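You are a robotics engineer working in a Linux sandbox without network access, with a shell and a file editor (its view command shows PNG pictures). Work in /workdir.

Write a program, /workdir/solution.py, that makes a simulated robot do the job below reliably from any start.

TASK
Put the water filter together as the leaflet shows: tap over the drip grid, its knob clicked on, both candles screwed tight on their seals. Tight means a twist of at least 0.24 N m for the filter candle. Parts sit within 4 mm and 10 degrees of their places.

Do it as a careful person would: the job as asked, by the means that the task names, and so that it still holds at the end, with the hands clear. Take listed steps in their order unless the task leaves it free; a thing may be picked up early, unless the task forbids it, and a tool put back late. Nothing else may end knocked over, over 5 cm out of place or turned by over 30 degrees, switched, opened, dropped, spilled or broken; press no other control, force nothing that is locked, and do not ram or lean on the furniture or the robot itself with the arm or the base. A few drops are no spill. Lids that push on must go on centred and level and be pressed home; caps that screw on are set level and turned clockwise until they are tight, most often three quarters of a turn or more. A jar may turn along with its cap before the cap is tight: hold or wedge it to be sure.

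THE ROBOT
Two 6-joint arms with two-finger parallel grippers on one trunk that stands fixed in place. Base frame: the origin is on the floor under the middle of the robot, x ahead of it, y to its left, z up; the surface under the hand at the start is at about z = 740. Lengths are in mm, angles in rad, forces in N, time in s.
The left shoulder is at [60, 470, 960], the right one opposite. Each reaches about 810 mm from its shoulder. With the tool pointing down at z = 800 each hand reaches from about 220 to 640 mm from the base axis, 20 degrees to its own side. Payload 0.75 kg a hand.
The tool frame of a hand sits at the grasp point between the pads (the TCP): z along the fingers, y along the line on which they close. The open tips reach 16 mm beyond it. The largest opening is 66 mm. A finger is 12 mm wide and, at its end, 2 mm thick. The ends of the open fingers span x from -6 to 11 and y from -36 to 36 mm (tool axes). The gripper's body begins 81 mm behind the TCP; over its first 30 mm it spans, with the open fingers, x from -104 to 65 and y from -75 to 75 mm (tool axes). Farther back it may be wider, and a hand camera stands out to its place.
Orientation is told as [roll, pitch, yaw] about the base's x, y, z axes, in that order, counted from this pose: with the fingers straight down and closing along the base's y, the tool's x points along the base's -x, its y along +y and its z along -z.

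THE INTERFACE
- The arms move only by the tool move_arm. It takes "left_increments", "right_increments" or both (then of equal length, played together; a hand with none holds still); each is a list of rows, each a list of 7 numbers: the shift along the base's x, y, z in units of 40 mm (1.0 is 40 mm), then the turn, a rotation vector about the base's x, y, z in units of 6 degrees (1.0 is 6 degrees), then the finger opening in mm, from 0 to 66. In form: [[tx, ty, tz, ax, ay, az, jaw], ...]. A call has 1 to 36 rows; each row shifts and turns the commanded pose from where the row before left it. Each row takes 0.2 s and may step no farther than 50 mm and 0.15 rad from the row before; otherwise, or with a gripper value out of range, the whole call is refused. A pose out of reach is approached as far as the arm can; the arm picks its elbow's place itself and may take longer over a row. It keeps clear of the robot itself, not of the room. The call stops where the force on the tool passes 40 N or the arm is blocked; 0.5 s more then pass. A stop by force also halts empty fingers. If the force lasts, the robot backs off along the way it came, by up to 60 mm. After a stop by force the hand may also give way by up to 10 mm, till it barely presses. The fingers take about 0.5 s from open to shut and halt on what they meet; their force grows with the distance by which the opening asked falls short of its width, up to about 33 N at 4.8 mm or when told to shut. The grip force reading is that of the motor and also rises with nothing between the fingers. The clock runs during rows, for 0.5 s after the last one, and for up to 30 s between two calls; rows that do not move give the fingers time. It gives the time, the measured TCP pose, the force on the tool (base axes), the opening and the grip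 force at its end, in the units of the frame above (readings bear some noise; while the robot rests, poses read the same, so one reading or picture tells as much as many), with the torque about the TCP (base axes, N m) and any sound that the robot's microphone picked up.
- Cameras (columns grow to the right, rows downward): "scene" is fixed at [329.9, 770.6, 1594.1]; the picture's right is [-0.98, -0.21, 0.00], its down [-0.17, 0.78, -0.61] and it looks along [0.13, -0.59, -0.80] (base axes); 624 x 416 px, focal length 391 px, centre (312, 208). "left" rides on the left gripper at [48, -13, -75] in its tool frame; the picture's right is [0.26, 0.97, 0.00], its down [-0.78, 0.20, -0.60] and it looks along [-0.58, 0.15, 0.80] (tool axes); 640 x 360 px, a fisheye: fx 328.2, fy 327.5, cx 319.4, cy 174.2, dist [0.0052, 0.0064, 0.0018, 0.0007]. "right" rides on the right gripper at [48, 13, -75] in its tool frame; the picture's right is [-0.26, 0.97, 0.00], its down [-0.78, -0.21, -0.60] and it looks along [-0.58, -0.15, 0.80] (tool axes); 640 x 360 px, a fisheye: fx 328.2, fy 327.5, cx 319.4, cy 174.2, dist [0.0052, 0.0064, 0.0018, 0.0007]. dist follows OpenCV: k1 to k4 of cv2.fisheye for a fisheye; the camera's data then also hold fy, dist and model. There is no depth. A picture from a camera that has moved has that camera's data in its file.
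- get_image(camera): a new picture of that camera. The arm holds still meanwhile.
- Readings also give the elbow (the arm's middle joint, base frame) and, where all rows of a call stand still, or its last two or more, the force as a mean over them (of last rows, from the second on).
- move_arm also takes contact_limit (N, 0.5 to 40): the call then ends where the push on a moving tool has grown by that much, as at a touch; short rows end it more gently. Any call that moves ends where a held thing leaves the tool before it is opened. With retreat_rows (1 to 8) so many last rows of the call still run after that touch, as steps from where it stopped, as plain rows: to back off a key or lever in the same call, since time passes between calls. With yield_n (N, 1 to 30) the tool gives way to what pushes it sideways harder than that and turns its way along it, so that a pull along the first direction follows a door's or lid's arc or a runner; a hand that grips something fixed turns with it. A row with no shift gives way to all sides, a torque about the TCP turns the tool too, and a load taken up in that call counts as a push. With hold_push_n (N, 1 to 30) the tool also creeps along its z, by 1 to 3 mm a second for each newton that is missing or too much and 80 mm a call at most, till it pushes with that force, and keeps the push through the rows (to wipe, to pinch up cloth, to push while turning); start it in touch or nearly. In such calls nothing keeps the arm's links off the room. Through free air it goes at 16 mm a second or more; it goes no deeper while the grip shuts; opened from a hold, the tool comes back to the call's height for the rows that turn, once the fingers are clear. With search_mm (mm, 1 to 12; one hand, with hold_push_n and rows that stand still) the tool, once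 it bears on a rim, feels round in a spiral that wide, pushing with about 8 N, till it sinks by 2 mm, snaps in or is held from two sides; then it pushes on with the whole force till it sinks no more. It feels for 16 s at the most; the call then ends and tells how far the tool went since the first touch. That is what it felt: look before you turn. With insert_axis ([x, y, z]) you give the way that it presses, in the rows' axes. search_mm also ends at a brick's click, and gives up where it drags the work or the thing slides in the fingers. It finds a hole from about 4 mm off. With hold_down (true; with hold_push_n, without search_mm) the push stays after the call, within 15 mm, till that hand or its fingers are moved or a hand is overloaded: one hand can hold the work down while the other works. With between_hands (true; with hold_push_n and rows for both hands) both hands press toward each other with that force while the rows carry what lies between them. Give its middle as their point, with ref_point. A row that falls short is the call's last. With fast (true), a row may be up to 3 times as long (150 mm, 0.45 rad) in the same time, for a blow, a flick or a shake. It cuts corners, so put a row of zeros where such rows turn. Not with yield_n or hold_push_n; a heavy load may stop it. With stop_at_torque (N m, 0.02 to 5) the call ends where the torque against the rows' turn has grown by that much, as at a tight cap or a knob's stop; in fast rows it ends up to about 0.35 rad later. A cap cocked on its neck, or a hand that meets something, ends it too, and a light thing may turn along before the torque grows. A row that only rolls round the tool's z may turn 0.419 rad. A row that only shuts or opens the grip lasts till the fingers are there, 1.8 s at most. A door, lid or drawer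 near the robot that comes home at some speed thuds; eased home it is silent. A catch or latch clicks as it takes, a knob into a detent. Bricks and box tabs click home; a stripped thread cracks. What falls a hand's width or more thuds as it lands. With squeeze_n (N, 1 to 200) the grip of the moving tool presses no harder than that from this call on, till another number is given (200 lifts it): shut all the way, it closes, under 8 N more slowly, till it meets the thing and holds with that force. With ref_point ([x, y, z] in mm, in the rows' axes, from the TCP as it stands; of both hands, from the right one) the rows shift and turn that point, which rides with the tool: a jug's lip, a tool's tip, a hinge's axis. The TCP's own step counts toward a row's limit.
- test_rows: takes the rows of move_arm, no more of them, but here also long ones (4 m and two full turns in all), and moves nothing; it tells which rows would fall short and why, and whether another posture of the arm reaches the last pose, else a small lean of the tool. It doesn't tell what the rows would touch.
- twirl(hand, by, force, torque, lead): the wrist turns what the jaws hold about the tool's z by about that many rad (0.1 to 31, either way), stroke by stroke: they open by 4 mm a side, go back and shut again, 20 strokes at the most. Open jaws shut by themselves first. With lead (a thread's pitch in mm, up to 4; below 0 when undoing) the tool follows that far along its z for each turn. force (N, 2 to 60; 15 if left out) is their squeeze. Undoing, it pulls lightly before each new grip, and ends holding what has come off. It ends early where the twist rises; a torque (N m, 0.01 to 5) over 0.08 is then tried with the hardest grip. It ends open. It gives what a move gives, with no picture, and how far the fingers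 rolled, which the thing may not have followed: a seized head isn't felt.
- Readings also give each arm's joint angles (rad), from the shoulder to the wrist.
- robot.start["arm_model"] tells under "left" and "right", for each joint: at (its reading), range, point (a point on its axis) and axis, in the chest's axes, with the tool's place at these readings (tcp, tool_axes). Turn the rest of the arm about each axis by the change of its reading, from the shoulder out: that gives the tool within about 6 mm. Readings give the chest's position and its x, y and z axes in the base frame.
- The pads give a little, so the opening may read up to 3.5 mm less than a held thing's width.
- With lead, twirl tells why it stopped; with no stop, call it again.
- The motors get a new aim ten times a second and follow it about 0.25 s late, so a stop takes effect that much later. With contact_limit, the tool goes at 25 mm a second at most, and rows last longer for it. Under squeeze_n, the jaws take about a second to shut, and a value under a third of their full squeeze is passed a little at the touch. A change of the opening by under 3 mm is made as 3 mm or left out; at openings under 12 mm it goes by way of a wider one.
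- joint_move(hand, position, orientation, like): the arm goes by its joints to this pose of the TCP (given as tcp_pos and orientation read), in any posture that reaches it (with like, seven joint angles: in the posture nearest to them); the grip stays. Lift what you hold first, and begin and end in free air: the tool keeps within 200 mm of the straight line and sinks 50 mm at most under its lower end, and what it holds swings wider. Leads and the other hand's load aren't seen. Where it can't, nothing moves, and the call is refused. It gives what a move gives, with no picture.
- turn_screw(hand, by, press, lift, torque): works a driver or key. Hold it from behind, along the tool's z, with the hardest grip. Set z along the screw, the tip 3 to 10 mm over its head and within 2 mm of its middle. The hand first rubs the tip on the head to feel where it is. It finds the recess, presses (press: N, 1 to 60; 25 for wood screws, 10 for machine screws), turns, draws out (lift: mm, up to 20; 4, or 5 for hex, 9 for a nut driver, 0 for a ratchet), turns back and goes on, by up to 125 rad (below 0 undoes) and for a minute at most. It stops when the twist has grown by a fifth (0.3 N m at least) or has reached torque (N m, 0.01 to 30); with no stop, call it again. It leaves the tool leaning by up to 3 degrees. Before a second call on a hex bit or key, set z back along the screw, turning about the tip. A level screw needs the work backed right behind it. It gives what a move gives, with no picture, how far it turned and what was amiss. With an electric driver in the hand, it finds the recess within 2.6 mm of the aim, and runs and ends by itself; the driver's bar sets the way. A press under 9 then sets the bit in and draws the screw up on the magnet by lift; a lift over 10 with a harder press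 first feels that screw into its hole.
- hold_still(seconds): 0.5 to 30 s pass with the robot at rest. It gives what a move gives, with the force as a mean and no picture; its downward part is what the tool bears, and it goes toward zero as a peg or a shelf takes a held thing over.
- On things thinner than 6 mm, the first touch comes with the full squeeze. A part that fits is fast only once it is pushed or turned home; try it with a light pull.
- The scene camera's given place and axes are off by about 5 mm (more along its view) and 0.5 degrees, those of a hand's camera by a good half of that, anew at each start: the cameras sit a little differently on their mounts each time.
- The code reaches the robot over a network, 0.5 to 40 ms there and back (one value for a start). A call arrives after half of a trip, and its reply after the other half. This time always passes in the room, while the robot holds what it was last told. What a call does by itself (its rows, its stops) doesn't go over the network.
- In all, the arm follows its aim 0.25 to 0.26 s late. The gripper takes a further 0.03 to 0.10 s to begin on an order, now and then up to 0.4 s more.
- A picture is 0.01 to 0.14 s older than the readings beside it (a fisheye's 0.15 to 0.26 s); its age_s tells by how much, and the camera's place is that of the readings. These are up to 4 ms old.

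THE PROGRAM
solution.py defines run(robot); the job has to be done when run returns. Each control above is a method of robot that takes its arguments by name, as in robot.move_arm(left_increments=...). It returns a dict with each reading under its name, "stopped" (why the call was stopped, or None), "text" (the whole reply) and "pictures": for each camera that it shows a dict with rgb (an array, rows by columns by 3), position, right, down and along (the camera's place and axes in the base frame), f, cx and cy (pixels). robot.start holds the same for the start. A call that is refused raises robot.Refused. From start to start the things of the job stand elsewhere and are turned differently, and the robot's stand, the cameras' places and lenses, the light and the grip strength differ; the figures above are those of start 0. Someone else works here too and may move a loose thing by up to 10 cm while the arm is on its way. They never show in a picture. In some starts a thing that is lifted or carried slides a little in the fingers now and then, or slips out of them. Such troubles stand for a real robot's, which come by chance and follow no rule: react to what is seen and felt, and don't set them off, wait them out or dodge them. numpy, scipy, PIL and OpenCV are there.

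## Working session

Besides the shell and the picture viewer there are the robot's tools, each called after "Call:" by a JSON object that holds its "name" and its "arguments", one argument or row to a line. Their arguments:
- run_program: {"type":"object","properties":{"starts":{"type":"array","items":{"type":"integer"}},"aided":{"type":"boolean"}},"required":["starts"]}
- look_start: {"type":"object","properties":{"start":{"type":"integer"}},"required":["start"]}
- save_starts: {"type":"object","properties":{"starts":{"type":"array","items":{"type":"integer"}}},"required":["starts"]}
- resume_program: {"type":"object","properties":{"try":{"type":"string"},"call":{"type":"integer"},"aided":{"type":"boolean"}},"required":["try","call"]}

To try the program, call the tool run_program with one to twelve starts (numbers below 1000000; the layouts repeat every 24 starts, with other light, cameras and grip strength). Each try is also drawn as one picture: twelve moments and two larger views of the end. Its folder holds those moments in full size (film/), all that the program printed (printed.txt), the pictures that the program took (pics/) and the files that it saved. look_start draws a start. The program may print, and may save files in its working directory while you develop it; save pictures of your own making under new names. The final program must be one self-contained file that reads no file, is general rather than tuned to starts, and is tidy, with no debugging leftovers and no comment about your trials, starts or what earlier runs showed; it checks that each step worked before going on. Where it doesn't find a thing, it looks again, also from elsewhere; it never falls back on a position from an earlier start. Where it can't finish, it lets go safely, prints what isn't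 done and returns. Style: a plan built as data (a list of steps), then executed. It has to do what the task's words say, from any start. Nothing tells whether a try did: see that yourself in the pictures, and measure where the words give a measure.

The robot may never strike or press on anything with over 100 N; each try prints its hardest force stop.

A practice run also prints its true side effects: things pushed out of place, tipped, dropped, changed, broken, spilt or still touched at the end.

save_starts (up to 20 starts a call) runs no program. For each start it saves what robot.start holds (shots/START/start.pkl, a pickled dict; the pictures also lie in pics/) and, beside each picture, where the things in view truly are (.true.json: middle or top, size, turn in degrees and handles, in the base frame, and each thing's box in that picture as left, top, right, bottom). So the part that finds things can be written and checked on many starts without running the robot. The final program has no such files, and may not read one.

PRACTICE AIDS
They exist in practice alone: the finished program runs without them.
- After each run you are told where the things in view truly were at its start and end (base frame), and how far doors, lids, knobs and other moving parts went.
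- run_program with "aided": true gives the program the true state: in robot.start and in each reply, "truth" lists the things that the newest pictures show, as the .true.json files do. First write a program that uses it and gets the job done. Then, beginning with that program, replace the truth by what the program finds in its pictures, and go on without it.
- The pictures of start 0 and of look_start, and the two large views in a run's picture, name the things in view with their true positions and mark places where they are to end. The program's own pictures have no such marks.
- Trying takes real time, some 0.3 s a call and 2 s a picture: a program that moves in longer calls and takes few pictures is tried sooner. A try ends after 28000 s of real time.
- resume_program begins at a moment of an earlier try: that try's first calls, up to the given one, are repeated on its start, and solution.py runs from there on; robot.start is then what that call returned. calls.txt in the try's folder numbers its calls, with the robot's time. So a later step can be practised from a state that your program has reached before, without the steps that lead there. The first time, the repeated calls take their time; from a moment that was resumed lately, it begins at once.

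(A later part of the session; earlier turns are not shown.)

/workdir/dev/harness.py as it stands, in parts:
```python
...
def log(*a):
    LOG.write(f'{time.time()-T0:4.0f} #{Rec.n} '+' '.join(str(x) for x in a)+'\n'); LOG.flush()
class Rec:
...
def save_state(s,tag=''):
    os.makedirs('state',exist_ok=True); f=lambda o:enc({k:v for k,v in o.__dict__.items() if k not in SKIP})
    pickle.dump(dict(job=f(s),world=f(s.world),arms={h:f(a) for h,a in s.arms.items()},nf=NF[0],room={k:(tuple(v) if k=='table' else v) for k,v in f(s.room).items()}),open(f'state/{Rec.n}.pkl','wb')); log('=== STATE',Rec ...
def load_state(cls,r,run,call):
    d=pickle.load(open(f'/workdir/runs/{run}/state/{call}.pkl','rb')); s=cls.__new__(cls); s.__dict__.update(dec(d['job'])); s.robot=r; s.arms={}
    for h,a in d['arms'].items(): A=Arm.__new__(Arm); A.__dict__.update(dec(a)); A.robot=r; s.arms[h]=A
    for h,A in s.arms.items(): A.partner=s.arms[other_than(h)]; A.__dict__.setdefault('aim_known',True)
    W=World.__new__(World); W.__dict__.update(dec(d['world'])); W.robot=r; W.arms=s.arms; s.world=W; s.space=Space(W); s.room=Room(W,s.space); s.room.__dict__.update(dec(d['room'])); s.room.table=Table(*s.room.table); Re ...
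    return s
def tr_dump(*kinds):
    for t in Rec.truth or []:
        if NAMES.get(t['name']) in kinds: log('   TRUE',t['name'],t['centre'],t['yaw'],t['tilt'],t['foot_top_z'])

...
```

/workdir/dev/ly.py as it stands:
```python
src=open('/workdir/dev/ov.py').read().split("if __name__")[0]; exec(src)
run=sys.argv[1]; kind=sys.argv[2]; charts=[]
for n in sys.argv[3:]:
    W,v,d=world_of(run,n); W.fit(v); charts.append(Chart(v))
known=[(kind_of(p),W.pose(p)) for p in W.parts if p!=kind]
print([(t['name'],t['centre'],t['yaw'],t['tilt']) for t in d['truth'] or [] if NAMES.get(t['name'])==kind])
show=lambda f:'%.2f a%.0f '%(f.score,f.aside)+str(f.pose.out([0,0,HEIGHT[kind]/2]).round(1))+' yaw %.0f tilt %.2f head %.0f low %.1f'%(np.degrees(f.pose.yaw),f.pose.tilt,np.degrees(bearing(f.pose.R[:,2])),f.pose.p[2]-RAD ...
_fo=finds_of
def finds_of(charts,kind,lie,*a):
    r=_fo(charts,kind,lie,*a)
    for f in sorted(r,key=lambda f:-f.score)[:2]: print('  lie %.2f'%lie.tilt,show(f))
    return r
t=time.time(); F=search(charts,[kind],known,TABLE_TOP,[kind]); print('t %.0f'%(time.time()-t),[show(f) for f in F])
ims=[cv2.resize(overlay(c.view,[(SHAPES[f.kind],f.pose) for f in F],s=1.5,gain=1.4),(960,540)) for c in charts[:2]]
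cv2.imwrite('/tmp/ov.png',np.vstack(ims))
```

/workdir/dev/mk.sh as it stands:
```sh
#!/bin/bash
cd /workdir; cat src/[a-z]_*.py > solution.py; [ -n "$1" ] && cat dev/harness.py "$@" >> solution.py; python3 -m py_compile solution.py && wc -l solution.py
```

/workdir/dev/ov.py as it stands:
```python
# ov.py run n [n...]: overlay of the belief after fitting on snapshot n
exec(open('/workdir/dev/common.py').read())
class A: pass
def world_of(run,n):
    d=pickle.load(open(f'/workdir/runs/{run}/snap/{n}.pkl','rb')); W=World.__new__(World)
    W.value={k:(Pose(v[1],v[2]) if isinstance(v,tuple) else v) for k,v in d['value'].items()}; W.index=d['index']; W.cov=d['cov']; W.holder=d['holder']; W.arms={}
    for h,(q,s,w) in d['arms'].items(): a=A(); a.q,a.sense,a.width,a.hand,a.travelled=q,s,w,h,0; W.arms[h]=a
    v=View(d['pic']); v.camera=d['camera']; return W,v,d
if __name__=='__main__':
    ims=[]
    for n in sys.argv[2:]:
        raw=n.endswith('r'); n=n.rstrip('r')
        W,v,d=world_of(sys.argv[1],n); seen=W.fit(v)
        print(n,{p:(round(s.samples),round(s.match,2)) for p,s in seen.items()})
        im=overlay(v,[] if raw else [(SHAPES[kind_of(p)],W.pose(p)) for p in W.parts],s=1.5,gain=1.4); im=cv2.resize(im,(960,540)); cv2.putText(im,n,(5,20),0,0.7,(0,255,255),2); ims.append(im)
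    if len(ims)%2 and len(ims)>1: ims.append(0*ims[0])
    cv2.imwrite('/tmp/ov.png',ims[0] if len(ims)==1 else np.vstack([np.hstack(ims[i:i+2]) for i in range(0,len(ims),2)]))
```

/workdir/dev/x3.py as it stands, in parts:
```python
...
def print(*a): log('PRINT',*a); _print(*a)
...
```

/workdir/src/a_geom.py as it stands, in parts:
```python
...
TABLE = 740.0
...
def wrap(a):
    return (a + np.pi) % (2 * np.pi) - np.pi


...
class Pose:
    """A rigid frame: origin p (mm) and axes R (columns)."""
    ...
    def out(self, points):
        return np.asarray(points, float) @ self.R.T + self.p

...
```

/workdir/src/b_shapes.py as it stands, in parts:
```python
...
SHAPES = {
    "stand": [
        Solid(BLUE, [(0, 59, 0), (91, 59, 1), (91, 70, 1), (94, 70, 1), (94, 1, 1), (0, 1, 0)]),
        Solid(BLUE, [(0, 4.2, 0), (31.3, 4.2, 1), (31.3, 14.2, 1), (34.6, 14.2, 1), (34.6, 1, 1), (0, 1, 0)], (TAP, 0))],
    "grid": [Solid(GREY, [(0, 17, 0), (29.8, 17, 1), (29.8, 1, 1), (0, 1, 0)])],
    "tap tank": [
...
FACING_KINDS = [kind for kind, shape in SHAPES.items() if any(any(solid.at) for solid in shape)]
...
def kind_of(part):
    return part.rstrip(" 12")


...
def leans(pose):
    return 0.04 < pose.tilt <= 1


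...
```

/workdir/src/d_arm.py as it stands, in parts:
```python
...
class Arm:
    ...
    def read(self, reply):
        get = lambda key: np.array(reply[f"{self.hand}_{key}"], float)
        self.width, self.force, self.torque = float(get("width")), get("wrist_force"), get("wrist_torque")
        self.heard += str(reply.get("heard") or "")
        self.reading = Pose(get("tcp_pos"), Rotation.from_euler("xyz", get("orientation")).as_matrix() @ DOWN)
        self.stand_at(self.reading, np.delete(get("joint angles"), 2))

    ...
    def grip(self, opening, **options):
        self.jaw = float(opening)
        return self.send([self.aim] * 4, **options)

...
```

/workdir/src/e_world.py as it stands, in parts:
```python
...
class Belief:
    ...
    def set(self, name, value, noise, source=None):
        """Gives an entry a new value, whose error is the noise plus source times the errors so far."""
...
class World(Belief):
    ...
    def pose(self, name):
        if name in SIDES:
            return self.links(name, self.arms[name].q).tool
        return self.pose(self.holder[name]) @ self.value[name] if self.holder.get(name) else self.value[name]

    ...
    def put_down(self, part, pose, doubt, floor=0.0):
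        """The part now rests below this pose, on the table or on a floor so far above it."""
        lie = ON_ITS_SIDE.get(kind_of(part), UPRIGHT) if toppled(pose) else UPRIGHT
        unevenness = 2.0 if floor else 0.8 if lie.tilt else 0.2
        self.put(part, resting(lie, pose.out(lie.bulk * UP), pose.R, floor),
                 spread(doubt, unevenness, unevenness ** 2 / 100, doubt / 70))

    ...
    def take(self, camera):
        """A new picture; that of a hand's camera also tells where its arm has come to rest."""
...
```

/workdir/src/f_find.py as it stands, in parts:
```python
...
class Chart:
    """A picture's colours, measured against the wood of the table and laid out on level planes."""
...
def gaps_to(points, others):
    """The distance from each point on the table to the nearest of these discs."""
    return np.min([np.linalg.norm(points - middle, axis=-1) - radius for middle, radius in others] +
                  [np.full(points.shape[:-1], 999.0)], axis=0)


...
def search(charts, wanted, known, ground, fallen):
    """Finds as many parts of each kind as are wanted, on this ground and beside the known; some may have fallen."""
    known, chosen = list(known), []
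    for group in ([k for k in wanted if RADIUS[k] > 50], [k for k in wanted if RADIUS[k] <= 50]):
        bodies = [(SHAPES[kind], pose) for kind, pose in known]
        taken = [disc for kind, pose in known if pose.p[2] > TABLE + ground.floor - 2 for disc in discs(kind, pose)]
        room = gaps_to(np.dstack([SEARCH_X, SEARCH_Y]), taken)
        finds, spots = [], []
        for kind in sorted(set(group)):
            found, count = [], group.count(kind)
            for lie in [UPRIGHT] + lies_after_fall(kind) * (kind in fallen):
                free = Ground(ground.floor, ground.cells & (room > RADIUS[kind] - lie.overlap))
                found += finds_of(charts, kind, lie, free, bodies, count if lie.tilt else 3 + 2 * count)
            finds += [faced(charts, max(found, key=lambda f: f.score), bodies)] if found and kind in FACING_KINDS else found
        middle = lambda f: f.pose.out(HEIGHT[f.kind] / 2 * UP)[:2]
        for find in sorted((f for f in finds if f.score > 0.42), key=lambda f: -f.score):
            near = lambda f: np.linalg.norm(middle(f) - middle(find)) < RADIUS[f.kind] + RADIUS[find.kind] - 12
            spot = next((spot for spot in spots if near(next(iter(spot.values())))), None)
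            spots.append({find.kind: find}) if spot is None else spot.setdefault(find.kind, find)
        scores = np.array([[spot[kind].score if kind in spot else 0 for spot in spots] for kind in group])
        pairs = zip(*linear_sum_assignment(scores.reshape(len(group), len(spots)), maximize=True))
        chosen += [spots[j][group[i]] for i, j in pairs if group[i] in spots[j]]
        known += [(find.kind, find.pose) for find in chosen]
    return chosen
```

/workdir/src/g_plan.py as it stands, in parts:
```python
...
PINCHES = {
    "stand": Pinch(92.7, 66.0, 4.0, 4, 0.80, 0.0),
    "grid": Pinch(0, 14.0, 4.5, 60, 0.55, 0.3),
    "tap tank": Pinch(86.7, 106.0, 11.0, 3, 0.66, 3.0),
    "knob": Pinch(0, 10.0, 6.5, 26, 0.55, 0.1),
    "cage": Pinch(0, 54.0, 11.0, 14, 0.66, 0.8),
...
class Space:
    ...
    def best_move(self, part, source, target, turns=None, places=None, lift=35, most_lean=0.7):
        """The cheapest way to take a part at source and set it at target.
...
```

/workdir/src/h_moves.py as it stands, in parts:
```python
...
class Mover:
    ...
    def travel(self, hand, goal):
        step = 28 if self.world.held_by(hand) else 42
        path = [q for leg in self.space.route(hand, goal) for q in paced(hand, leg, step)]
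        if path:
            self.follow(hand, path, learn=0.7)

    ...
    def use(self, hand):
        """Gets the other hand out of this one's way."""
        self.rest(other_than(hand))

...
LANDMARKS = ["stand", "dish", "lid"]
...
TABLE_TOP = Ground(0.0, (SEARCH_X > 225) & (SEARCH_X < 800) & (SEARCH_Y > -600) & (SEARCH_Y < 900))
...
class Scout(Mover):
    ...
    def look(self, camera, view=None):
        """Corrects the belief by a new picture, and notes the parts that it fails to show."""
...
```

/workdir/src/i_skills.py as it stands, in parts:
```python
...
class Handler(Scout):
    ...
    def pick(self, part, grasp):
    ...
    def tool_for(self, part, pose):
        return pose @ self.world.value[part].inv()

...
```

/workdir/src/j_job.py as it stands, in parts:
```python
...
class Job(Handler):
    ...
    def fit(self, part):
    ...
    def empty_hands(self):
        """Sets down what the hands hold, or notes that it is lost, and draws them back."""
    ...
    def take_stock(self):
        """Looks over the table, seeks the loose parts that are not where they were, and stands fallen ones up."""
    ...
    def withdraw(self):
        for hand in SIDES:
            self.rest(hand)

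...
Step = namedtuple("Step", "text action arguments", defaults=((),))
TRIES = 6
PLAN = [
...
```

```bash
cd /workdir; sed '/STEP 4/q' runs/038_start2027/dev.txt | cut -c1-230 | head -70
```

```text
Mon Dec 28 02:15:35 2026 cpus 2
 250 #195 EMPTY_HANDS
 254 #199 STEP 3 set the tap tank on the stand, its tap over the grid clock 439.7
 256 #200   look53 s [-0.1  0.1 -0.3] [-0. -0. -0.] tap tank:113/0.17/a10 m0.0 e68.1,-49.7,-14.0 y-7.8 t0.0/8; stand:100/0.62/a13 m0.1 e4.1,-0.5,0.2 y0.0; grid:11/0.64 m0.1 e4.4,-0.7,-0.1
 256 #200 SEEK ['tap tank']
 256 #200    TRUE tap tank [466.0, 107.0, 813.0] -84.0 8 [738.0, 888.0]
 259 #201   mv l 24 [450 129 994] err [ 0.3 -0.4  2.5] [ 0 -3 -2  0 -1 -1] F [-9  9 -6] w 66.0  
 261 #202   look54 left [ 0.3 -0.3 -0.1] [-1.  1.  2.] stand:121/0.69/a27 m0.1 e4.0,-0.4,0.1 y0.1; grid:18/0.72 m0.1 e4.5,-0.7,-0.2
 263 #203   look55 s [-0.1  0.   0.1] [ 0. -0.  0.] stand:17/0.60 m0.0 e4.0,-0.4,0.1 y0.1
 276 #203 SEARCH 0 2 13s ['tap tank'] tap tank 0.56 [487. 111.] -3.02 a17 tilt 0.13
 283 #204   mv l 12 [257 304 993] err [-0.2 -0.3  1. ] [ 0  0 -3  2  4 -3] F [ 1 -2  2] w 66.0  
 285 #205   look56 left [-0.2 -0.4  0.1] [-2. -0. -2.] stand:69/0.65 m0.1 e4.1,-0.4,0.2 y0.1
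 287 #206   look57 s [-0.1  0.1 -0. ] [-0. -0.  0.] 
 308 #206 SEARCH 0 4 21s ['tap tank'] tap tank 0.57 [487. 111.] -3.02 a46 tilt 0.13
 308 #206 PICK tap tank Grasp(hand='left', bearing=3.4033920413889427, side=1, lean=0)
 320 #207   mv l 13 [419  86 919] err [-0.1  0.4  1. ] [ 0 -8 11 -2 -9  5] F [-13  14  -4] w 21.4  
 323 #208   look58 left [-0.  -0.6 -0.1] [-2. -0.  1.] tap tank:254/0.52/a19 m1.3 e4.2,0.7,-1.7 y0.6 t7.3/8; stand:118/0.66/a22 m0.2 e4.2,-0.6,0.2 y0.0
 324 #209   look59 s [-0.   0.   0.1] [0. 0. 0.] tap tank:111/0.54/a16 m0.1 e4.2,0.7,-1.8 y0.6 t7.3/8; stand:5/0.67 m0.0 e4.2,-0.6,0.2 y0.0
 326 #210   mv l 4 [418  85 897] err [0.2 0.5 0.6] [-1 -1 -1  1  2  2] F [-14  14  -5] w 21.4  
 328 #211   mv l 5 [418  85 870] err [-0.2 -0.3 -1.8] [ 0  7 -6  1  4  1] F [-1  0 -1] w 21.4  
 331 #213   mv l 4 [419  85 892] err [ 1.2  0.3 -3.5] [-1  6  0 -3 -5  1] F [ 16 -18  -2] w 2.6  
 333 #214   look60 left [-0.1 -0.3  0.9] [-3. -0.  1.] tap tank*:102/0.54/a33 m3.3 e4.3,-1.2,-2.9 y-0.4 t8.5/9; stand:35/0.72/a19 m0.0 e4.2,-0.6,0.1 y0.0; grid:13/0.58 m0.1 e4.7,-0.8,-0.3
 333 #214 SET_DOWN tap tank [618 274 740]
 338 #215   mv l 17 [533 248 865] err [0.8 1.  2.8] [-2 -6  1 -2  0 -3] F [-12   5  -6] w 2.6  
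 339 #216   look61 left [ 0.3 -0.1 -0.3] [ 0. -1.  1.] tap tank*:107/0.56/a34 m5.4 e5.8,0.3,2.6 y-0.8; stand:56/0.66 m0.1 e4.2,-0.7,0.1 y0.0
 341 #217   look62 s [-0.1 -0.   0.1] [ 0. -0.  0.] tap tank*:87/0.55/a17 m0.1 e5.4,0.1,1.9 y-0.7; stand:27/0.61 m0.0 e4.2,-0.7,0.1 y0.0
 344 #218   mv l 4 [532 247 853] err [ 1.4 -0.9  3.3] [ 0 -6 -1  0 -3  0] F [12 -5 14] w 2.6 push 
 347 #220   mv l 6 [534 246 902] err [ 0.5 -0.4 -4.6] [ 0 13 -7 -1  2  5] F [16 -9  3] w 10.6  
 349 #221   look63 left [-0.  -0.4 -0.5] [-2.  3.  0.] tap tank:231/0.52/a19 m2.3 e3.9,0.4,0.1 y0.2; stand:38/0.69/a9 m0.1 e4.3,-0.7,0.1 y0.0
 349 #221 INSERT tap tank
 349 #221 PICK tap tank Grasp(hand='left', bearing=3.141592653589793, side=1, lean=0.52)
 352 #222   mv l 9 [523 273 892] err [-1.2  0.3 -3.4] [ 1  4  4 -2 -2 -1] F [-4  1 -4] w 20.5  
 354 #223   look64 left [-0.  -0.4 -0.7] [-1.  2.  1.] tap tank:154/0.40 m1.1 e4.9,-0.3,0.1 y0.2
 356 #224   look65 s [-0.1  0.  -0.1] [-0. -0.  0.] stand:49/0.58 m0.0 e4.3,-0.7,0.1 y0.0; grid:5/0.57 m0.0 e4.8,-0.9,-0.3
 358 #225   mv l 4 [524 273 871] err [-1.   0.7 -1. ] [ 0  0  3 -2  1  1] F [-10   1  -2] w 20.5  
 359 #226   mv l 5 [523 272 845] err [ 0.5  0.6 -0.9] [-1  3 -2 -1  0  3] F [ 2 -1 -2] w 20.5  
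 363 #228   mv l 4 [524 273 867] err [ 2.6 -0.8  1.5] [ 1  0 -5  0 -6  1] F [11 -2 -4] w 2.6  
 365 #229   look66 left [-0.5 -0.4  0. ] [-1.  2. -2.] tap tank*:128/0.61/a49 m2.7 e5.1,-1.7,0.3 y-0.5; stand:11/0.09 m0.0 e4.3,-0.7,0.2 y0.0
 372 #230   mv l 29 [ 291 -124  937] err [ 0.5 -1.3  3.8] [ 1 -5 -1 -4 -6  0] F [  8 -19   2] w 2.6  
 375 #231   look67 left [ 0.6 -0.5  1.9] [-7. -3.  1.] tap tank*:136/0.53/a47 m6.9 e4.8,2.4,2.9 y1.3 t0.7/1; stand:97/0.35 m0.0 e4.3,-0.8,0.2 y0.0
 377 #232   mv l 4 [ 289 -123  918] err [-0.8  0.1  2.3] [ 0 -4 -1  2  4 -2] F [-7 15 -8] w 2.6  
 380 #233   look68 left [ 0.2  0.1 -0.5] [0. 0. 0.] tap tank*:139/0.54/a47 m0.2 e5.3,2.2,1.2 y0.9 t0.3/1; stand:119/0.33 m0.0 e4.3,-0.8,0.2 y0.0
 382 #234   mv l 1 [ 289 -124  917] err [-0.2 -1.4  3.6] [ 1 -3 -4  2 -1 -2] F [  7 -16   1] w 2.6  
 383 #235   mv l 1 [ 289 -124  918] err [-0.7  0.1 -0.3] [ 0 -2  4  3 -3 -8] F [-5  8 -7] w 2.6  
 384 #236   mv l 1 [ 289 -124  917] err [ 0.4 -0.5  0.5] [ 1 -2  4 -3 -8 -4] F [  8 -16   0] w 2.6  
 386 #237   mv l 1 [ 289 -123  917] err [-0.2  0.3  0.9] [ 1 -2  1 -2  2  4] F [-5 10 -6] w 2.6  
 386 #237 offered [ 1.4 14. ]
 386 #237 LOWER tap tank [[-1.    0.02  0.  ]
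 [-0.02 -1.    0.  ]
 [ 0.    0.    1.  ]]
 393 #238   mv l 26 [ 289 -123  901] err [-1.  -1.2  5.9] [ 2 -9 -1  1 -1 -6] F [ 10 -20   3] w 2.6 push 
 393 #238 lowered [2.8 4.6]
 393 #238 LEAVE tap tank
 396 #240   mv l 7 [ 289 -125  953] err [-0.5  0.7 -2.5] [ -1   8 -10   4  14   1] F [ 4 -9  2] w 10.6  
 396 #240 STUDY tap tank left
 398 #241   mv l 9 [ 256  -45 1011] err [-0.2  0.5 -3.8] [-3  8 -4  9  9 -6] F [ 1 -6  0] w 66.0  
 401 #242   look69 left [1.2 0.2 0.2] [-1. -2.  2.] tap tank:393/0.64/a35 m1.6 e5.5,-1.1,-0.6 y0.3; stand:271/0.51 m0.7 e4.7,0.2,0.2 y-0.9; grid:7/0.51 m0.9 e5.2,1.5,-0.2
 401 #242 FAULT tap tank 0.26 [ 0.8 -0.6] tilt 0.005 yaw -0.8
 401 #242    TRUE filter stand [342.0, -135.0, 776.0] -88.0 0 [740.0, 812.0]
 401 #242    TRUE tap tank [349.0, -133.0, 861.0] -90.0 0 [802.0, 920.0]
 401 #242 === STATE 242 before step 4
 401 #242 STEP 4 see that the tap is over the grid clock 
```

```bash
cd /workdir; cat > dev/drop.py <<'E'
def drop_test(s,part,on,offset,height):
    log('##### DROP',part,'on',on,offset,height); W=s.world
    try:
        src=W.pose(part); tgt=Pose([*(W.pose(on).p[:2]+offset),TABLE+height],src.R)
        m=s.space.best_move(part,src,tgt,[0] if 'tank' in part else None,lift=5)
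        if not m.grasp: log('no grasp'); return True
        h=m.grasp.hand; s.use(h); s.pick(part,m.grasp); s.travel(h,s.tool_for(part,m.target)); s.arms[h].load=np.zeros(6); s.arms[h].grip(40 if PINCHES[kind_of(part)].width<30 else 66)
        W.put_down(part,W.pose(part),10); s.doubted.add(part)
        s.empty_hands(); s.withdraw(); W.take('scene'); tr_dump(*SHAPES)
    except Trouble as e: log('setup trouble',e)
    s.missed=set()
    for k in range(2):
        try:
            if k: s.empty_hands(); s.withdraw()
            s.take_stock(); log('##### RECOVERED'); s.withdraw(); W.take('scene'); tr_dump(kind_of(part),kind_of(on)); save_state(s); return True
        except Trouble as e: log('##### TROUBLE',e)
    return False
E
cat > dev/r.py <<'E'
def run(robot):
    s=load_state(Job,Rec(robot),'037_start2027',150)
    try:
        for a in [('dish','knob',(60,30),190),('lid','candle 2',(-70,-30),280),('candle tank','lid',(110,60),200),('tap tank','knob',(40,20),90),('dish','cage',(50,40),190)]:
            if not drop_test(s,*a): break
    except Exception: log(traceback.format_exc())
E
dev/mk.sh dev/x3.py dev/drop.py dev/r.py
```

```text
2463 solution.py
```

Call:
{"name": "resume_program", "arguments": {
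  "try": "037_start2027",
  "call": 150,
  "aided": true
}}

```text
start 2027: the program ran to its end; ended at 524 s after 86 calls; force stops 0; side effects: wf upper is still touched; picture: runs/039_start2027/film.png
truly, at the start (base frame, mm): filter stand middle [564.0, 60.0, 776.0], turned -87.0 degrees; drip grid middle [370.0, 124.0, 749.0], turned 112.0 degrees; tap tank middle [668.0, 315.0, 799.0], turned -92.0 degrees; stone cage middle [475.0, 273.0, 774.0], turned 71.0 degrees; middle dish middle [421.0, 480.0, 756.0], turned 106.0 degrees; carbon cartridge middle [700.0, 522.0, 765.0], turned 111.0 degrees; candle tank middle [679.0, -154.0, 788.0], turned -94.0 degrees; filter lid middle [422.0, -261.0, 762.0], turned 91.0 degrees; rubber seal middle [352.0, 8.0, 744.0], turned 69.0 degrees; rubber seal middle [375.0, -100.0, 744.0], turned 62.0 degrees; tap knob middle [384.0, 239.0, 749.0], turned 109.0 degrees; filter candle middle [450.0, -106.0, 776.0], turned 77.0 degrees; filter candle middle [574.0, -324.0, 776.0], turned 85.0 degrees
truly, at the end (base frame, mm): filter stand middle [342.0, -133.0, 776.0], turned -89.0 degrees; drip grid middle [248.0, -134.0, 755.0], turned 125.0 degrees; tap tank middle [668.0, 315.0, 799.0], turned -92.0 degrees; stone cage middle [329.0, 96.0, 774.0], turned 71.0 degrees; middle dish middle [442.0, 420.0, 756.0], turned 103.0 degrees; carbon cartridge middle [700.0, 522.0, 765.0], turned 111.0 degrees; candle tank middle [496.0, -263.0, 839.0], turned -91.0 degrees; filter lid middle [431.0, -317.0, 762.0], turned 89.0 degrees; rubber seal middle [362.0, -514.0, 744.0], turned 69.0 degrees; rubber seal middle [558.0, -425.0, 744.0], turned 48.0 degrees; tap knob middle [384.0, 239.0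, 749.0], turned 109.0 degrees; filter candle middle [556.0, -236.0, 776.0], turned 77.0 degrees; filter candle middle [575.0, -324.0, 776.0], turned 84.0 degrees
```

```bash
cd /workdir; grep -E "#####|SEARCH|SEEK|PICK|SET_DOWN|TEXT|Error|File" runs/039_start2027/dev.txt | cut -c1-200; grep -E "TRUE (middle dish|filter lid|candle tank)" runs/039_start2027/dev.txt; tail -22 runs/039_start2027/dev.txt | cut -c1-220
```

```text
 207 #150 ##### DROP dish on knob (60, 30) 190
 207 #150 PICK dish Grasp(hand='left', bearing=4.71238898038469, side=1, lean=0)
 227 #160    TEXT move_arm stopped in row 8 (left hand): the held thing left the tool; the commanded pose is now the measured one
 229 #161 SEEK ['dish']
 242 #165 SEARCH 0 2 5s ['dish'] dish 0.62 [445. 420.] -0.01 a0 tilt 0.01
 242 #165 ##### RECOVERED
 249 #168 ##### DROP lid on candle 2 (-70, -30) 280
 249 #168 PICK lid Grasp(hand='right', bearing=4.974188368183839, side=1, lean=0)
 268 #178    TEXT move_arm heard: thud
 278 #186 SEEK ['lid']
 288 #189 SEARCH 0 2 4s ['lid'] lid 0.75 [ 449. -308.] -0.00 a0 tilt 0.00
 288 #189 ##### RECOVERED
 294 #192 ##### DROP candle tank on lid (110, 60) 200
 294 #192 PICK candle tank Grasp(hand='right', bearing=2.6179938779914944, side=-1, lean=0.52)
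 320 #205    TEXT move_arm heard: thud
 331 #213 SEEK ['candle tank']
 353 #216 SEARCH 0 2 16s ['candle tank'] candle tank 0.66 [ 526. -257.] 1.57 a57 tilt 0.54
 354 #216 PICK candle tank Grasp(hand='right', bearing=1.832595714594046, side=-1, lean=-0.13)
 366 #219 ##### TROUBLE the lid is not where it was
 375 #226 SEEK ['lid']
 385 #229 SEARCH 0 2 4s ['lid'] lid 0.67 [ 437. -316.] -0.00 a0 tilt 0.00
 386 #229 PICK candle tank Grasp(hand='right', bearing=1.832595714594046, side=-1, lean=-0.13)
 400 #236    TEXT move_arm stopped in row 7 (right hand): the held thing left the tool; the commanded pose is now the measured one
 400 #236 ##### TROUBLE the right hand was stopped in row 7 (right hand): the held thing left the tool; the commanded pose is now the measured one
 229 #161    TRUE middle dish [442.0, 420.0, 756.0] 103.0 0 [740.0, 772.0]
 249 #168    TRUE middle dish [442.0, 420.0, 756.0] 103.0 0 [740.0, 772.0]
 277 #185    TRUE middle dish [442.0, 420.0, 756.0] 103.0 0 [740.0, 772.0]
 277 #185    TRUE candle tank [679.0, -154.0, 788.0] -94.0 0 [740.0, 836.0]
 277 #185    TRUE filter lid [444.0, -308.0, 762.0] 89.0 0 [740.0, 785.0]
 278 #186    TRUE filter lid [444.0, -308.0, 762.0] 89.0 0 [740.0, 785.0]
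 294 #192    TRUE filter lid [444.0, -308.0, 762.0] 89.0 0 [740.0, 785.0]
 330 #212    TRUE middle dish [442.0, 420.0, 756.0] 103.0 0 [740.0, 772.0]
 330 #212    TRUE candle tank [497.0, -263.0, 839.0] -90.0 31 [742.0, 936.0]
 330 #212    TRUE filter lid [432.0, -316.0, 762.0] 89.0 0 [740.0, 785.0]
 331 #213    TRUE candle tank [497.0, -263.0, 839.0] -90.0 31 [742.0, 936.0]
 375 #226    TRUE filter lid [432.0, -316.0, 762.0] 89.0 0 [740.0, 785.0]
 364 #218   look71 right [-0.8 -0.2 -0.3] [-0.  2.  0.] candle tank:231/0.76/a57 m0.4 e5.0,0.6,0.2 t31.2/31; tap tank:46/0.40 m0.1 e5.2,0.9,0.3 y0.3; stand:42/0.54 m0.1 e4.2,-0.6,0.3 y0.1; lid:22/0.27 m0.4 e16.3,6.9,-0.0
 366 #219   look72 s [-0.   0.   0.1] [ 0. -0.  0.] stand:101/0.64/a13 m0.0 e4.2,-0.6,0.3 y0.1; candle tank:61/0.63/a13 m0.2 e4.9,0.6,0.4 t31.2/31; lid:18/0.36 m0.2 e16.3,6.7,-0.0; grid:11/0.71 m0.0 e4.4,-0.9,0.1
 366 #219 ##### TROUBLE the lid is not where it was
 366 #219 EMPTY_HANDS
 371 #223   mv r 9 [ 459 -183  991] err [-0.1  0.6  0.6] [ 0 -1  0  4 -2 -2] F [ 2  2 -1] w 31.4  
 373 #224   mv r 14 [ 324 -473 1011] err [-0.1  0.2  1.9] [ 1 -8  0  0 -2 -1] F [-5  1 -2] w 31.4  
 375 #226   look73 s [-0.   0.   0.1] [0. 0. 0.] stand:101/0.64/a13 m0.0 e4.2,-0.6,0.3 y0.1; candle tank:100/0.66/a20 m0.1 e4.8,0.6,0.4 t31.3/31; lid:18/0.36 m0.2 e16.2,6.5,0.0; grid:11/0.65 m0.0 e4.3,-1.0,0.1
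 375 #226 SEEK ['lid']
 375 #226    TRUE filter lid [432.0, -316.0, 762.0] 89.0 0 [740.0, 785.0]
 377 #227   mv r 9 [ 314 -336  991] err [ 2.  -0.1 -1.1] [-3  8 -4  0 -2 -4] F [ 1  0 -3] w 66.0  
 379 #228   look74 right [ 0.4 -0.2  0.1] [-0. -2.  0.] candle tank:374/0.66/a33 m0.2 e4.7,0.5,0.5 t31.3/31; stand:224/0.56/a38 m0.1 e4.2,-0.5,0.3 y0.1; grid:40/0.75 m0.1 e4.4,-0.9,0.1; candle 1:20/0.22 m0.0 e3.4,0.9,0.1
 381 #229   look75 s [0.  0.  0.1] [0. 0. 0.] stand:107/0.65/a13 m0.0 e4.2,-0.6,0.3 y0.1; candle tank:95/0.65/a20 m0.0 e4.6,0.5,0.5 t31.3/31; grid:11/0.65 m0.0 e4.4,-1.0,0.1
 385 #229 SEARCH 0 2 4s ['lid'] lid 0.67 [ 437. -316.] -0.00 a0 tilt 0.00
 386 #229 PICK candle tank Grasp(hand='right', bearing=1.832595714594046, side=-1, lean=-0.13)
 390 #230   mv r 11 [ 461 -183  923] err [-1.1  1.   1.4] [ 2 -1 -5  7  9 -4] F [5 5 0] w 21.4  
 392 #231   look76 right [-0.4 -0.1  0.3] [ 0. -0.  1.] candle tank:227/0.76/a57 m0.1 e4.6,0.5,0.5 t31.4/31; stand:27/0.69 m0.0 e4.3,-0.6,0.3 y0.1; lid:21/0.86 m0.5 e4.7,0.6,-0.0
 394 #232   look77 s [0.  0.  0.1] [ 0.  0. -0.] stand:101/0.64/a13 m0.0 e4.2,-0.6,0.4 y0.1; candle tank:62/0.63/a13 m0.1 e4.6,0.4,0.5 t31.4/31; grid:11/0.71 m0.0 e4.4,-1.0,0.1
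 395 #233   mv r 4 [ 461 -183  902] err [-0.6 -0.5  0.8] [ 0 -3  1  1  3  1] F [ 3  1 -2] w 21.4  
 396 #234   mv r 5 [ 461 -183  875] err [-0.3 -0.1 -0. ] [ 0  0 -1  0  3  0] F [-1  0 -3] w 21.4  
 400 #236    TEXT move_arm stopped in row 7 (right hand): the held thing left the tool; the commanded pose is now the measured one
 400 #236   mv r 4 [ 461 -183  898] err [2.6 0.2 4.4] [-1 -6 -2 -9 -5 -4] F [4 4 3] w 0.0  stopped in row 7 (right hand): the held thing left the tool; the comma
 400 #236 ##### TROUBLE the right hand was stopped in row 7 (right hand): the held thing left the tool; the commanded pose is now the measured one
```

View /workdir/runs/039_start2027/film.png

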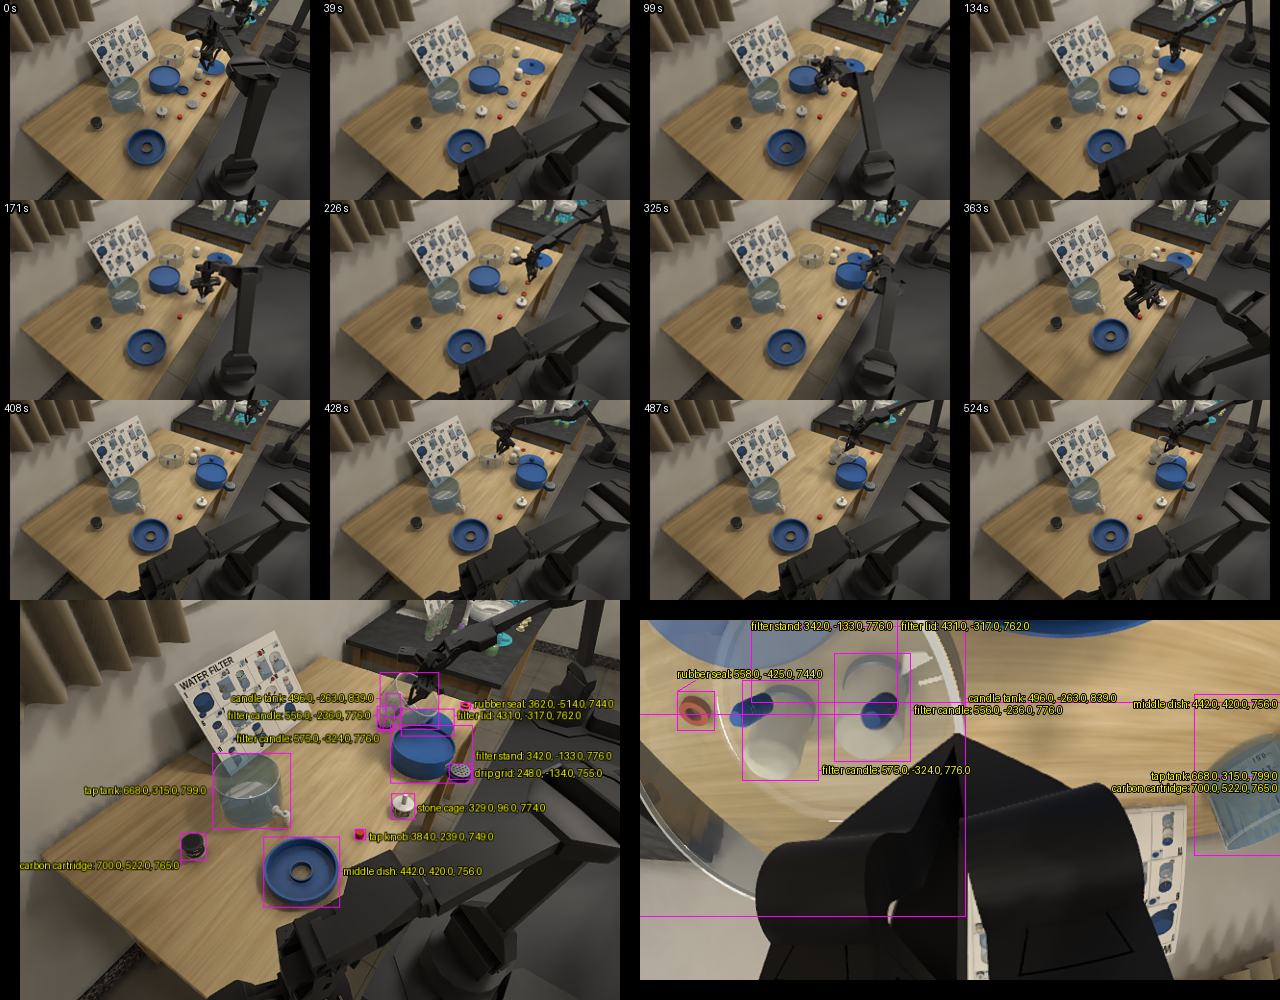

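```bash
cd /workdir; sed -i 's/for k in range(2):/for k in range(4):/' dev/drop.py; ls runs/039_start2027/state; cat > dev/r.py <<'E'
def run(robot):
    s=load_state(Job,Rec(robot),'039_start2027',192)
    try:
        for a in [('candle tank','lid',(110,60),200),('tap tank','knob',(40,20),90),('dish','cage',(50,40),190),('dish','knob',(60,30),190),('lid','stand',(60,-110),200)]:
            if not drop_test(s,*a): break
    except Exception: log(traceback.format_exc())
E
dev/mk.sh dev/x3.py dev/drop.py dev/r.py
```

```text
168.pkl
192.pkl
2463 solution.py
```

Call:
{"name": "resume_program", "arguments": {
  "try": "039_start2027",
  "call": 192,
  "aided": true
}}

```text
start 2027: the program ran to its end; ended at 717 s after 143 calls; force stops 0; side effects: wf cover was dropped, not set down; wf lid was dropped, not set down; picture: runs/040_start2027/film.png
truly, at the start (base frame, mm): filter stand middle [564.0, 60.0, 776.0], turned -87.0 degrees; drip grid middle [370.0, 124.0, 749.0], turned 112.0 degrees; tap tank middle [668.0, 315.0, 799.0], turned -92.0 degrees; stone cage middle [475.0, 273.0, 774.0], turned 71.0 degrees; middle dish middle [421.0, 480.0, 756.0], turned 106.0 degrees; carbon cartridge middle [700.0, 522.0, 765.0], turned 111.0 degrees; candle tank middle [679.0, -154.0, 788.0], turned -94.0 degrees; filter lid middle [422.0, -261.0, 762.0], turned 91.0 degrees; rubber seal middle [352.0, 8.0, 744.0], turned 69.0 degrees; rubber seal middle [375.0, -100.0, 744.0], turned 62.0 degrees; tap knob middle [384.0, 239.0, 749.0], turned 109.0 degrees; filter candle middle [450.0, -106.0, 776.0], turned 77.0 degrees; filter candle middle [574.0, -324.0, 776.0], turned 85.0 degrees
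truly, at the end (base frame, mm): filter stand middle [343.0, -133.0, 776.0], turned -89.0 degrees; drip grid middle [248.0, -134.0, 755.0], turned 125.0 degrees; tap tank middle [655.0, 336.0, 799.0], turned -131.0 degrees; stone cage middle [329.0, 96.0, 774.0], turned 71.0 degrees; middle dish middle [437.0, 422.0, 756.0], turned 93.0 degrees; carbon cartridge middle [700.0, 522.0, 765.0], turned 111.0 degrees; candle tank middle [679.0, -154.0, 788.0], turned -94.0 degrees; filter lid middle [425.0, -336.0, 762.0], turned 152.0 degrees; rubber seal middle [362.0, -514.0, 744.0], turned 69.0 degrees; rubber seal middle [558.0, -425.0, 744.0], turned 48.0 degrees; tap knob middle [378.0, 236.0, 749.0], turned 110.0 degrees; filter candle middle [558.0, -237.0, 776.0], turned 78.0 degrees; filter candle middle [574.0, -324.0, 776.0], turned 85.0 degrees
```

```bash
cd /workdir; grep -E "#####|SEARCH|SEEK|PICK|SET_DOWN|TEXT|Error|File|no grasp|setup|TRUE.* [1-9][0-9]* \[" runs/040_start2027/dev.txt | cut -c1-200
```

```text
  54 #192 ##### DROP candle tank on lid (110, 60) 200
  55 #192 PICK candle tank Grasp(hand='right', bearing=2.6179938779914944, side=-1, lean=0.52)
  62 #195 setup trouble the dish is not where it was
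  63 #196 SEEK ['dish']
  63 #196    TRUE middle dish [436.0, 265.0, 766.0] 93.0 8 [735.0, 798.0]
  75 #201 SEARCH 0 2 3s ['dish'] dish 0.45 [438. 265.] 0.03 a0 tilt 0.13
  75 #201 PICK dish Grasp(hand='left', bearing=4.1887902047863905, side=1, lean=0)
  90 #209 SET_DOWN dish [428 474 740]
 103 #216 ##### RECOVERED
 109 #219 ##### DROP tap tank on knob (40, 20) 90
 109 #219 PICK tap tank Grasp(hand='left', bearing=3.665191429188092, side=1, lean=0.26)
 139 #236    TRUE tap tank [421.0, 275.0, 811.0] -93.0 7 [736.0, 887.0]
 140 #237 SEEK ['tap tank']
 140 #237    TRUE tap tank [421.0, 275.0, 811.0] -93.0 7 [736.0, 887.0]
 161 #240 SEARCH 0 2 13s ['tap tank'] tap tank 0.57 [444. 270.] 3.08 a53 tilt 0.12
 161 #240 PICK tap tank Grasp(hand='left', bearing=4.1887902047863905, side=1, lean=0)
 174 #243 ##### TROUBLE the knob is not where it was
 184 #250 SEEK ['knob']
 192 #253 SEARCH 0 2 1s ['knob'] 
 199 #256 SEARCH 0 4 1s ['knob'] 
 207 #259 SEARCH 0 6 1s ['knob'] knob 0.44 [ 559. -415.] -0.00 a0 tilt 0.00
 208 #259 PICK tap tank Grasp(hand='left', bearing=4.1887902047863905, side=1, lean=0)
 223 #268 SET_DOWN tap tank [678 319 740]
 238 #275 ##### RECOVERED
 243 #278 ##### DROP dish on cage (50, 40) 190
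 243 #278 PICK dish Grasp(hand='left', bearing=4.71238898038469, side=1, lean=0)
 259 #287    TEXT move_arm stopped in row 7 (left hand): the held thing left the tool; the commanded pose is now the measured one
 259 #287 setup trouble the left hand was stopped in row 7 (left hand): the held thing left the tool; the commanded pose is now the measured one
 260 #288 SEEK ['dish']
 270 #292 SEARCH 0 2 4s ['dish'] dish 0.62 [439. 423.] -0.01 a0 tilt 0.01
 270 #292 ##### RECOVERED
 275 #295 ##### DROP dish on knob (60, 30) 190
 276 #295 no grasp
 276 #295 ##### DROP lid on stand (60, -110) 200
 276 #295 PICK lid Grasp(hand='right', bearing=5.235987755982989, side=1, lean=0)
 301 #312    TRUE filter lid [446.0, -258.0, 801.0] 156.0 31 [718.0, 884.0]
 302 #313 SEEK ['lid']
 302 #313    TRUE filter lid [446.0, -258.0, 801.0] 156.0 31 [718.0, 884.0]
 311 #316 SEARCH 0 2 3s ['lid'] lid 0.51 [ 444. -248.] 0.01 a0 tilt 0.54
 311 #316 PICK lid Grasp(hand='right', bearing=4.71238898038469, side=1, lean=0)
 327 #325 SET_DOWN lid [ 428 -336  740]
 341 #332 ##### RECOVERED
```

```bash
cd /workdir; python3 - <<'E'
def sub(f,a,b):
    s=open(f).read(); assert s.count(a)==1,(f,a,s.count(a)); open(f,'w').write(s.replace(a,b))
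sub('src/f_find.py','''        for find in sorted((f for f in finds if f.score > 0.42), key=lambda f: -f.score):
''','''        finds = [f for f in finds if f.score > 0.42 and (leans(f.pose) or gaps_to(middle(f), taken) > 0)]
        for find in sorted(finds, key=lambda f: -f.score):
''')
sub('src/j_job.py','TRIES = 6','TRIES = 8')
E
cat > dev/as4.py <<'E'
src=open('/workdir/dev/ov.py').read().split("if __name__")[0]; exec(src)
import re
for run in sys.argv[1:]:
    run=os.path.basename(run)
    L=open(f'/workdir/runs/{run}/dev.txt').read().split('STEP 1')[0]
    ns=[int(n) for n in re.findall(r'look(\d+)',L)]
    W1,_,_=world_of(run,max(ns)+1); cs=[]; out=[]
    for group,kinds in (((1,2),LANDMARKS),(range(4,11),['stand','tap tank','dish','candle tank','lid'])):
        cs=[]
        for n in group: W,v,d=world_of(run,n); W.fit(v); cs.append(Chart(v))
        t=time.time(); F=search(cs,kinds,[],TABLE_TOP,[])
        for f in F:
            P=W1.pose(f.kind); y=wrap(f.pose.yaw-P.yaw); y=wrap(2*y)/2 if f.kind=='candle tank' else y
            out.append(f"{f.kind[:3]} {f.score:.2f} d{np.linalg.norm(f.pose.p-P.p):.0f}"+(f" a{f.aside:.0f} y{np.degrees(y):.0f}" if f.kind in FACING_KINDS else ''))
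        out.append(f"[{time.time()-t:.0f}s]")
    print(run[9:],', '.join(out),flush=True)
E
export OMP_NUM_THREADS=1; (python3 dev/as4.py runs/037_start2025 runs/030_start203 runs/032_start317 runs/032_start316 runs/032_start314 runs/037_start2030 runs/032_start321 > /tmp/a1.txt &  python3 dev/as4.py runs/031_start305 runs/031_start306 runs/025_start119 runs/030_start206 runs/032_start319 runs/032_start323 runs/037_start2021 > /tmp/a2.txt; wait); cat /tmp/a1.txt /tmp/a2.txt
```

```text
2025 sta 0.62 d9 a47 y0, dis 0.51 d6, lid 0.73 d6, [5s], sta 0.64 d2 a184 y0, tap 0.53 d3 a79 y1, dis 0.56 d1, can 0.65 d4 a102 y-0, lid 0.78 d1, [42s]
203 sta 0.63 d28 a39 y0, dis 0.55 d17, lid 0.55 d38, [5s], sta 0.63 d6 a208 y0, tap 0.54 d4 a70 y0, dis 0.61 d4, can 0.64 d3 a99 y-0, lid 0.75 d1, [44s]
317 sta 0.51 d5 a10 y-0, dis 0.48 d6, lid 0.68 d4, [4s], sta 0.63 d2 a185 y0, tap 0.56 d2 a67 y0, dis 0.60 d1, can 0.67 d2 a104 y0, lid 0.75 d1, [45s]
316 sta 0.61 d11 a19 y-0, dis 0.55 d9, lid 0.48 d24, [5s], sta 0.64 d4 a211 y0, tap 0.57 d1 a59 y-0, dis 0.62 d2, can 0.67 d2 a103 y0, lid 0.75 d1, [42s]
314 sta 0.63 d7 a18 y-1, dis 0.54 d3, lid 0.51 d2, [5s], sta 0.64 d7 a173 y-0, tap 0.57 d2 a65 y-0, dis 0.58 d4, can 0.68 d2 a102 y-0, lid 0.77 d1, [43s]
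2030 sta 0.59 d8 a46 y-0, dis 0.60 d5, lid 0.59 d6, [5s], sta 0.61 d3 a173 y0, tap 0.57 d4 a113 y-0, dis 0.60 d2, can 0.60 d1 a90 y0, lid 0.75 d2, [46s]
321 sta 0.63 d9 a42 y0, dis 0.54 d7, lid 0.57 d10, [5s], sta 0.64 d2 a211 y0, tap 0.56 d2 a61 y0, dis 0.59 d1, can 0.67 d2 a103 y-0, lid 0.76 d1, [49s]
305 sta 0.63 d9 a49 y-0, dis 0.59 d8, lid 0.59 d12, [5s], sta 0.63 d1 a222 y0, tap 0.58 d2 a69 y0, dis 0.61 d2, can 0.67 d2 a101 y-0, lid 0.73 d1, [42s]
306 sta 0.58 d18 a28 y1, dis 0.62 d15, lid 0.58 d22, [5s], sta 0.63 d4 a234 y0, tap 0.60 d2 a48 y-0, dis 0.63 d2, can 0.66 d3 a92 y-0, lid 0.75 d1, [44s]
119 sta 0.43 d23 a47 y-3, dis 0.58 d13, [6s], sta 0.55 d16 a143 y-1, dis 0.58 d8, can 0.59 d8 a80 y-1, lid 0.72 d3, [41s]
206 sta 0.58 d13 a19 y0, dis 0.59 d9, lid 0.59 d15, [5s], sta 0.60 d4 a152 y0, tap 0.56 d2 a111 y0, dis 0.60 d3, can 0.60 d1 a74 y0, lid 0.76 d1, [44s]
319 sta 0.60 d3 a26 y0, lid 0.70 d4, [4s], sta 0.64 d4 a208 y0, tap 0.56 d1 a65 y-0, dis 0.59 d1, can 0.70 d1 a107 y0, lid 0.79 d1, [46s]
323 sta 0.60 d13 a30 y0, dis 0.51 d10, lid 0.61 d19, [4s], sta 0.62 d5 a222 y0, tap 0.54 d1 a58 y0, dis 0.59 d2, can 0.64 d2 a100 y-0, lid 0.77 d1, [43s]
2021 sta 0.61 d8 a43 y-0, dis 0.56 d5, lid 0.64 d11, [5s], sta 0.63 d4 a190 y0, tap 0.56 d1 a69 y0, dis 0.58 d3, can 0.68 d2 a106 y-0, lid 0.76 d1, [47s]
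```

```bash
cd /workdir; sed '/STEP 1/q' runs/025_start119/dev.txt | grep -v " mv " | cut -c1-330; OMP_NUM_THREADS=1 python3 dev/ly.py 025_start119 "tap tank" 4 5 6 7 8 9 10
```

```text
Sun Dec 27 18:24:08 2026 cpus 2
   0 #0 STEP 0 find the parts clock 
   5 #3   look1 s [0. 0. 0.] [0. 0. 0.] 
   6 #3 SEARCH 0 1 1s ['stand', 'dish', 'lid'] 
  13 #5   look2 left [0. 0. 0.] [0. 0. 0.] 
  18 #7   look3 left [0. 0. 0.] [0. 0. 0.] 
  23 #9   look4 left [0. 0. 0.] [0. 0. 0.] 
  31 #13   look5 right [0. 0. 0.] [0. 0. 0.] 
  37 #15   look6 right [0. 0. 0.] [0. 0. 0.] 
  42 #17   look7 right [0. 0. 0.] [0. 0. 0.] 
  44 #18   look8 s [0. 0. 0.] [0. 0. 0.] 
 239 #18 SEARCH 0 7 193s  tap tank 0.46 [697. 349.] -3.13; dish 0.46 [449. 442.] -0.00; candle tank 0.54 [ 684. -172.] 1.49; lid 0.70 [ 446. -308.] 0.00; grid 0.68 [345. 194.] -0.00; cage 0.61 [491. 298.] 0.00; cartridge 0.46 [707. 507.] -0.00; seal 0.56 [370.   8.] 0.00; candle 0.53 [ 602. -334.] 0.00; candle 0.53 [453. -91.] -
 239 #18 SEEK ['stand', 'knob', 'seal 2']
 239 #18    TRUE filter stand [572.0, 68.0, 776.0] -90.0 0 [740.0, 812.0]
 239 #18    TRUE rubber seal [514.0, -98.0, 744.0] 50.0 0 [740.0, 749.0]
 239 #18    TRUE rubber seal [358.0, 6.0, 744.0] 57.0 0 [740.0, 749.0]
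 239 #18    TRUE tap knob [421.0, 203.0, 749.0] 106.0 0 [740.0, 757.0]
 277 #22   look9 left [ 5.5 -1.8  1. ] [-4. 22. 16.] dish:259/0.61 m4.9 e13.9,-14.9,0.0; candle tank:79/0.21 m0.0 e9.0,-8.2,0.0; grid:50/0.77 m2.5 e3.0,-12.3,-0.0; candle 2:42/0.08 m0.0 e11.2,-0.1,0.0; candle 1:28/0.06 m0.0 e5.5,-7.4,0.0; cartridge:18/0.67 m5.0 e21.7,-25.0,-0.0; seal 1:16/0.08 m0.0 e-143.9,105.7,0.0; cage:17/0.2
 280 #23   look10 s [ 7.3 -8.8  6. ] [ -3. -12.  -3.] tap tank:113/0.52/a18 m5.5 e9.9,-12.5,0.0 y-0.5; dish:97/0.53 m7.4 e9.3,-9.1,-0.0; candle tank:77/0.63/a16 m4.2 e7.3,-12.1,0.0; cage:21/0.71 m10.4 e7.6,-8.3,0.0; cartridge:20/0.62 m13.8 e14.0,-13.5,-0.0; seal 1:20/0.44 m5.9 e7.5,-2.0,0.0; grid:15/0.66 m3.8 e5.1,-9.1,-0.0
 291 #23 SEARCH 0 7 11s ['stand', 'knob', 'seal'] stand 0.53 [606.  42.] 3.09; seal 0.49 [ 526. -101.] 0.00
 307 #25   look11 left [ 3.5 -6.3 -0.4] [2. 9. 5.] tap tank:380/0.57/a30 m2.0 e8.1,-13.4,0.1 y-0.7; dish:132/0.58 m0.6 e9.1,-9.7,-0.0; stand:124/0.61/a51 m11.3 e3.6,-15.9,-0.0 y-1.9; cage:66/0.76 m1.9 e6.9,-10.1,0.0; cartridge:24/0.62 m2.5 e11.5,-13.9,-0.0
 309 #26   look12 s [1.2 1.  2.6] [-0.  4.  2.] tap tank:113/0.50/a16 m2.6 e8.8,-10.9,0.1 y-0.2; dish:98/0.50 m0.7 e9.0,-9.0,-0.1; stand:60/0.65/a20 m4.5 e6.9,-12.9,-0.0 y-1.3; cage:21/0.74 m1.5 e8.0,-9.1,0.0; seal 2:20/0.53 m6.4 e7.1,-7.3,0.0; cartridge:20/0.62 m2.6 e10.9,-11.4,-0.0; grid:15/0.75 m1.4 e7.0,-9.7,-0.0; candle 2:7
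 311 #26 SEARCH 0 7 2s ['knob'] knob 0.51 [424. 187.] -0.00
 311 #26 === STATE 26 before step 1
 311 #26 table Table(front=292.0, right=-562.0, left=773.0)
 311 #26 STEP 1 lay the drip grid in the tray clock 
[('tap tank', [667.0, 359.0, 799.0], -86.0, 0)]
  lie 0.00 0.39 a9 [703.8 348.8 799.1] yaw 2 tilt 0.01 head -176 low 739.7
  lie 0.00 0.31 a16 [704.1 348.  798.7] yaw 2 tilt 0.01 head 170 low 739.4
  lie 0.14 0.31 a10 [695.8 359.6 808.8] yaw 1 tilt 0.02 head -136 low 748.5
  lie 0.14 0.26 a16 [669.2 384.3 802.9] yaw -14 tilt 0.03 head -27 low 742.1
  lie 0.35 0.29 a0 [677.2 383.8 830. ] yaw 3 tilt 0.03 head -97 low 768.5
  lie 0.35 0.24 a7 [641.9 421.  834.5] yaw -4 tilt 0.06 head -9 low 771.1
t 18 []
```

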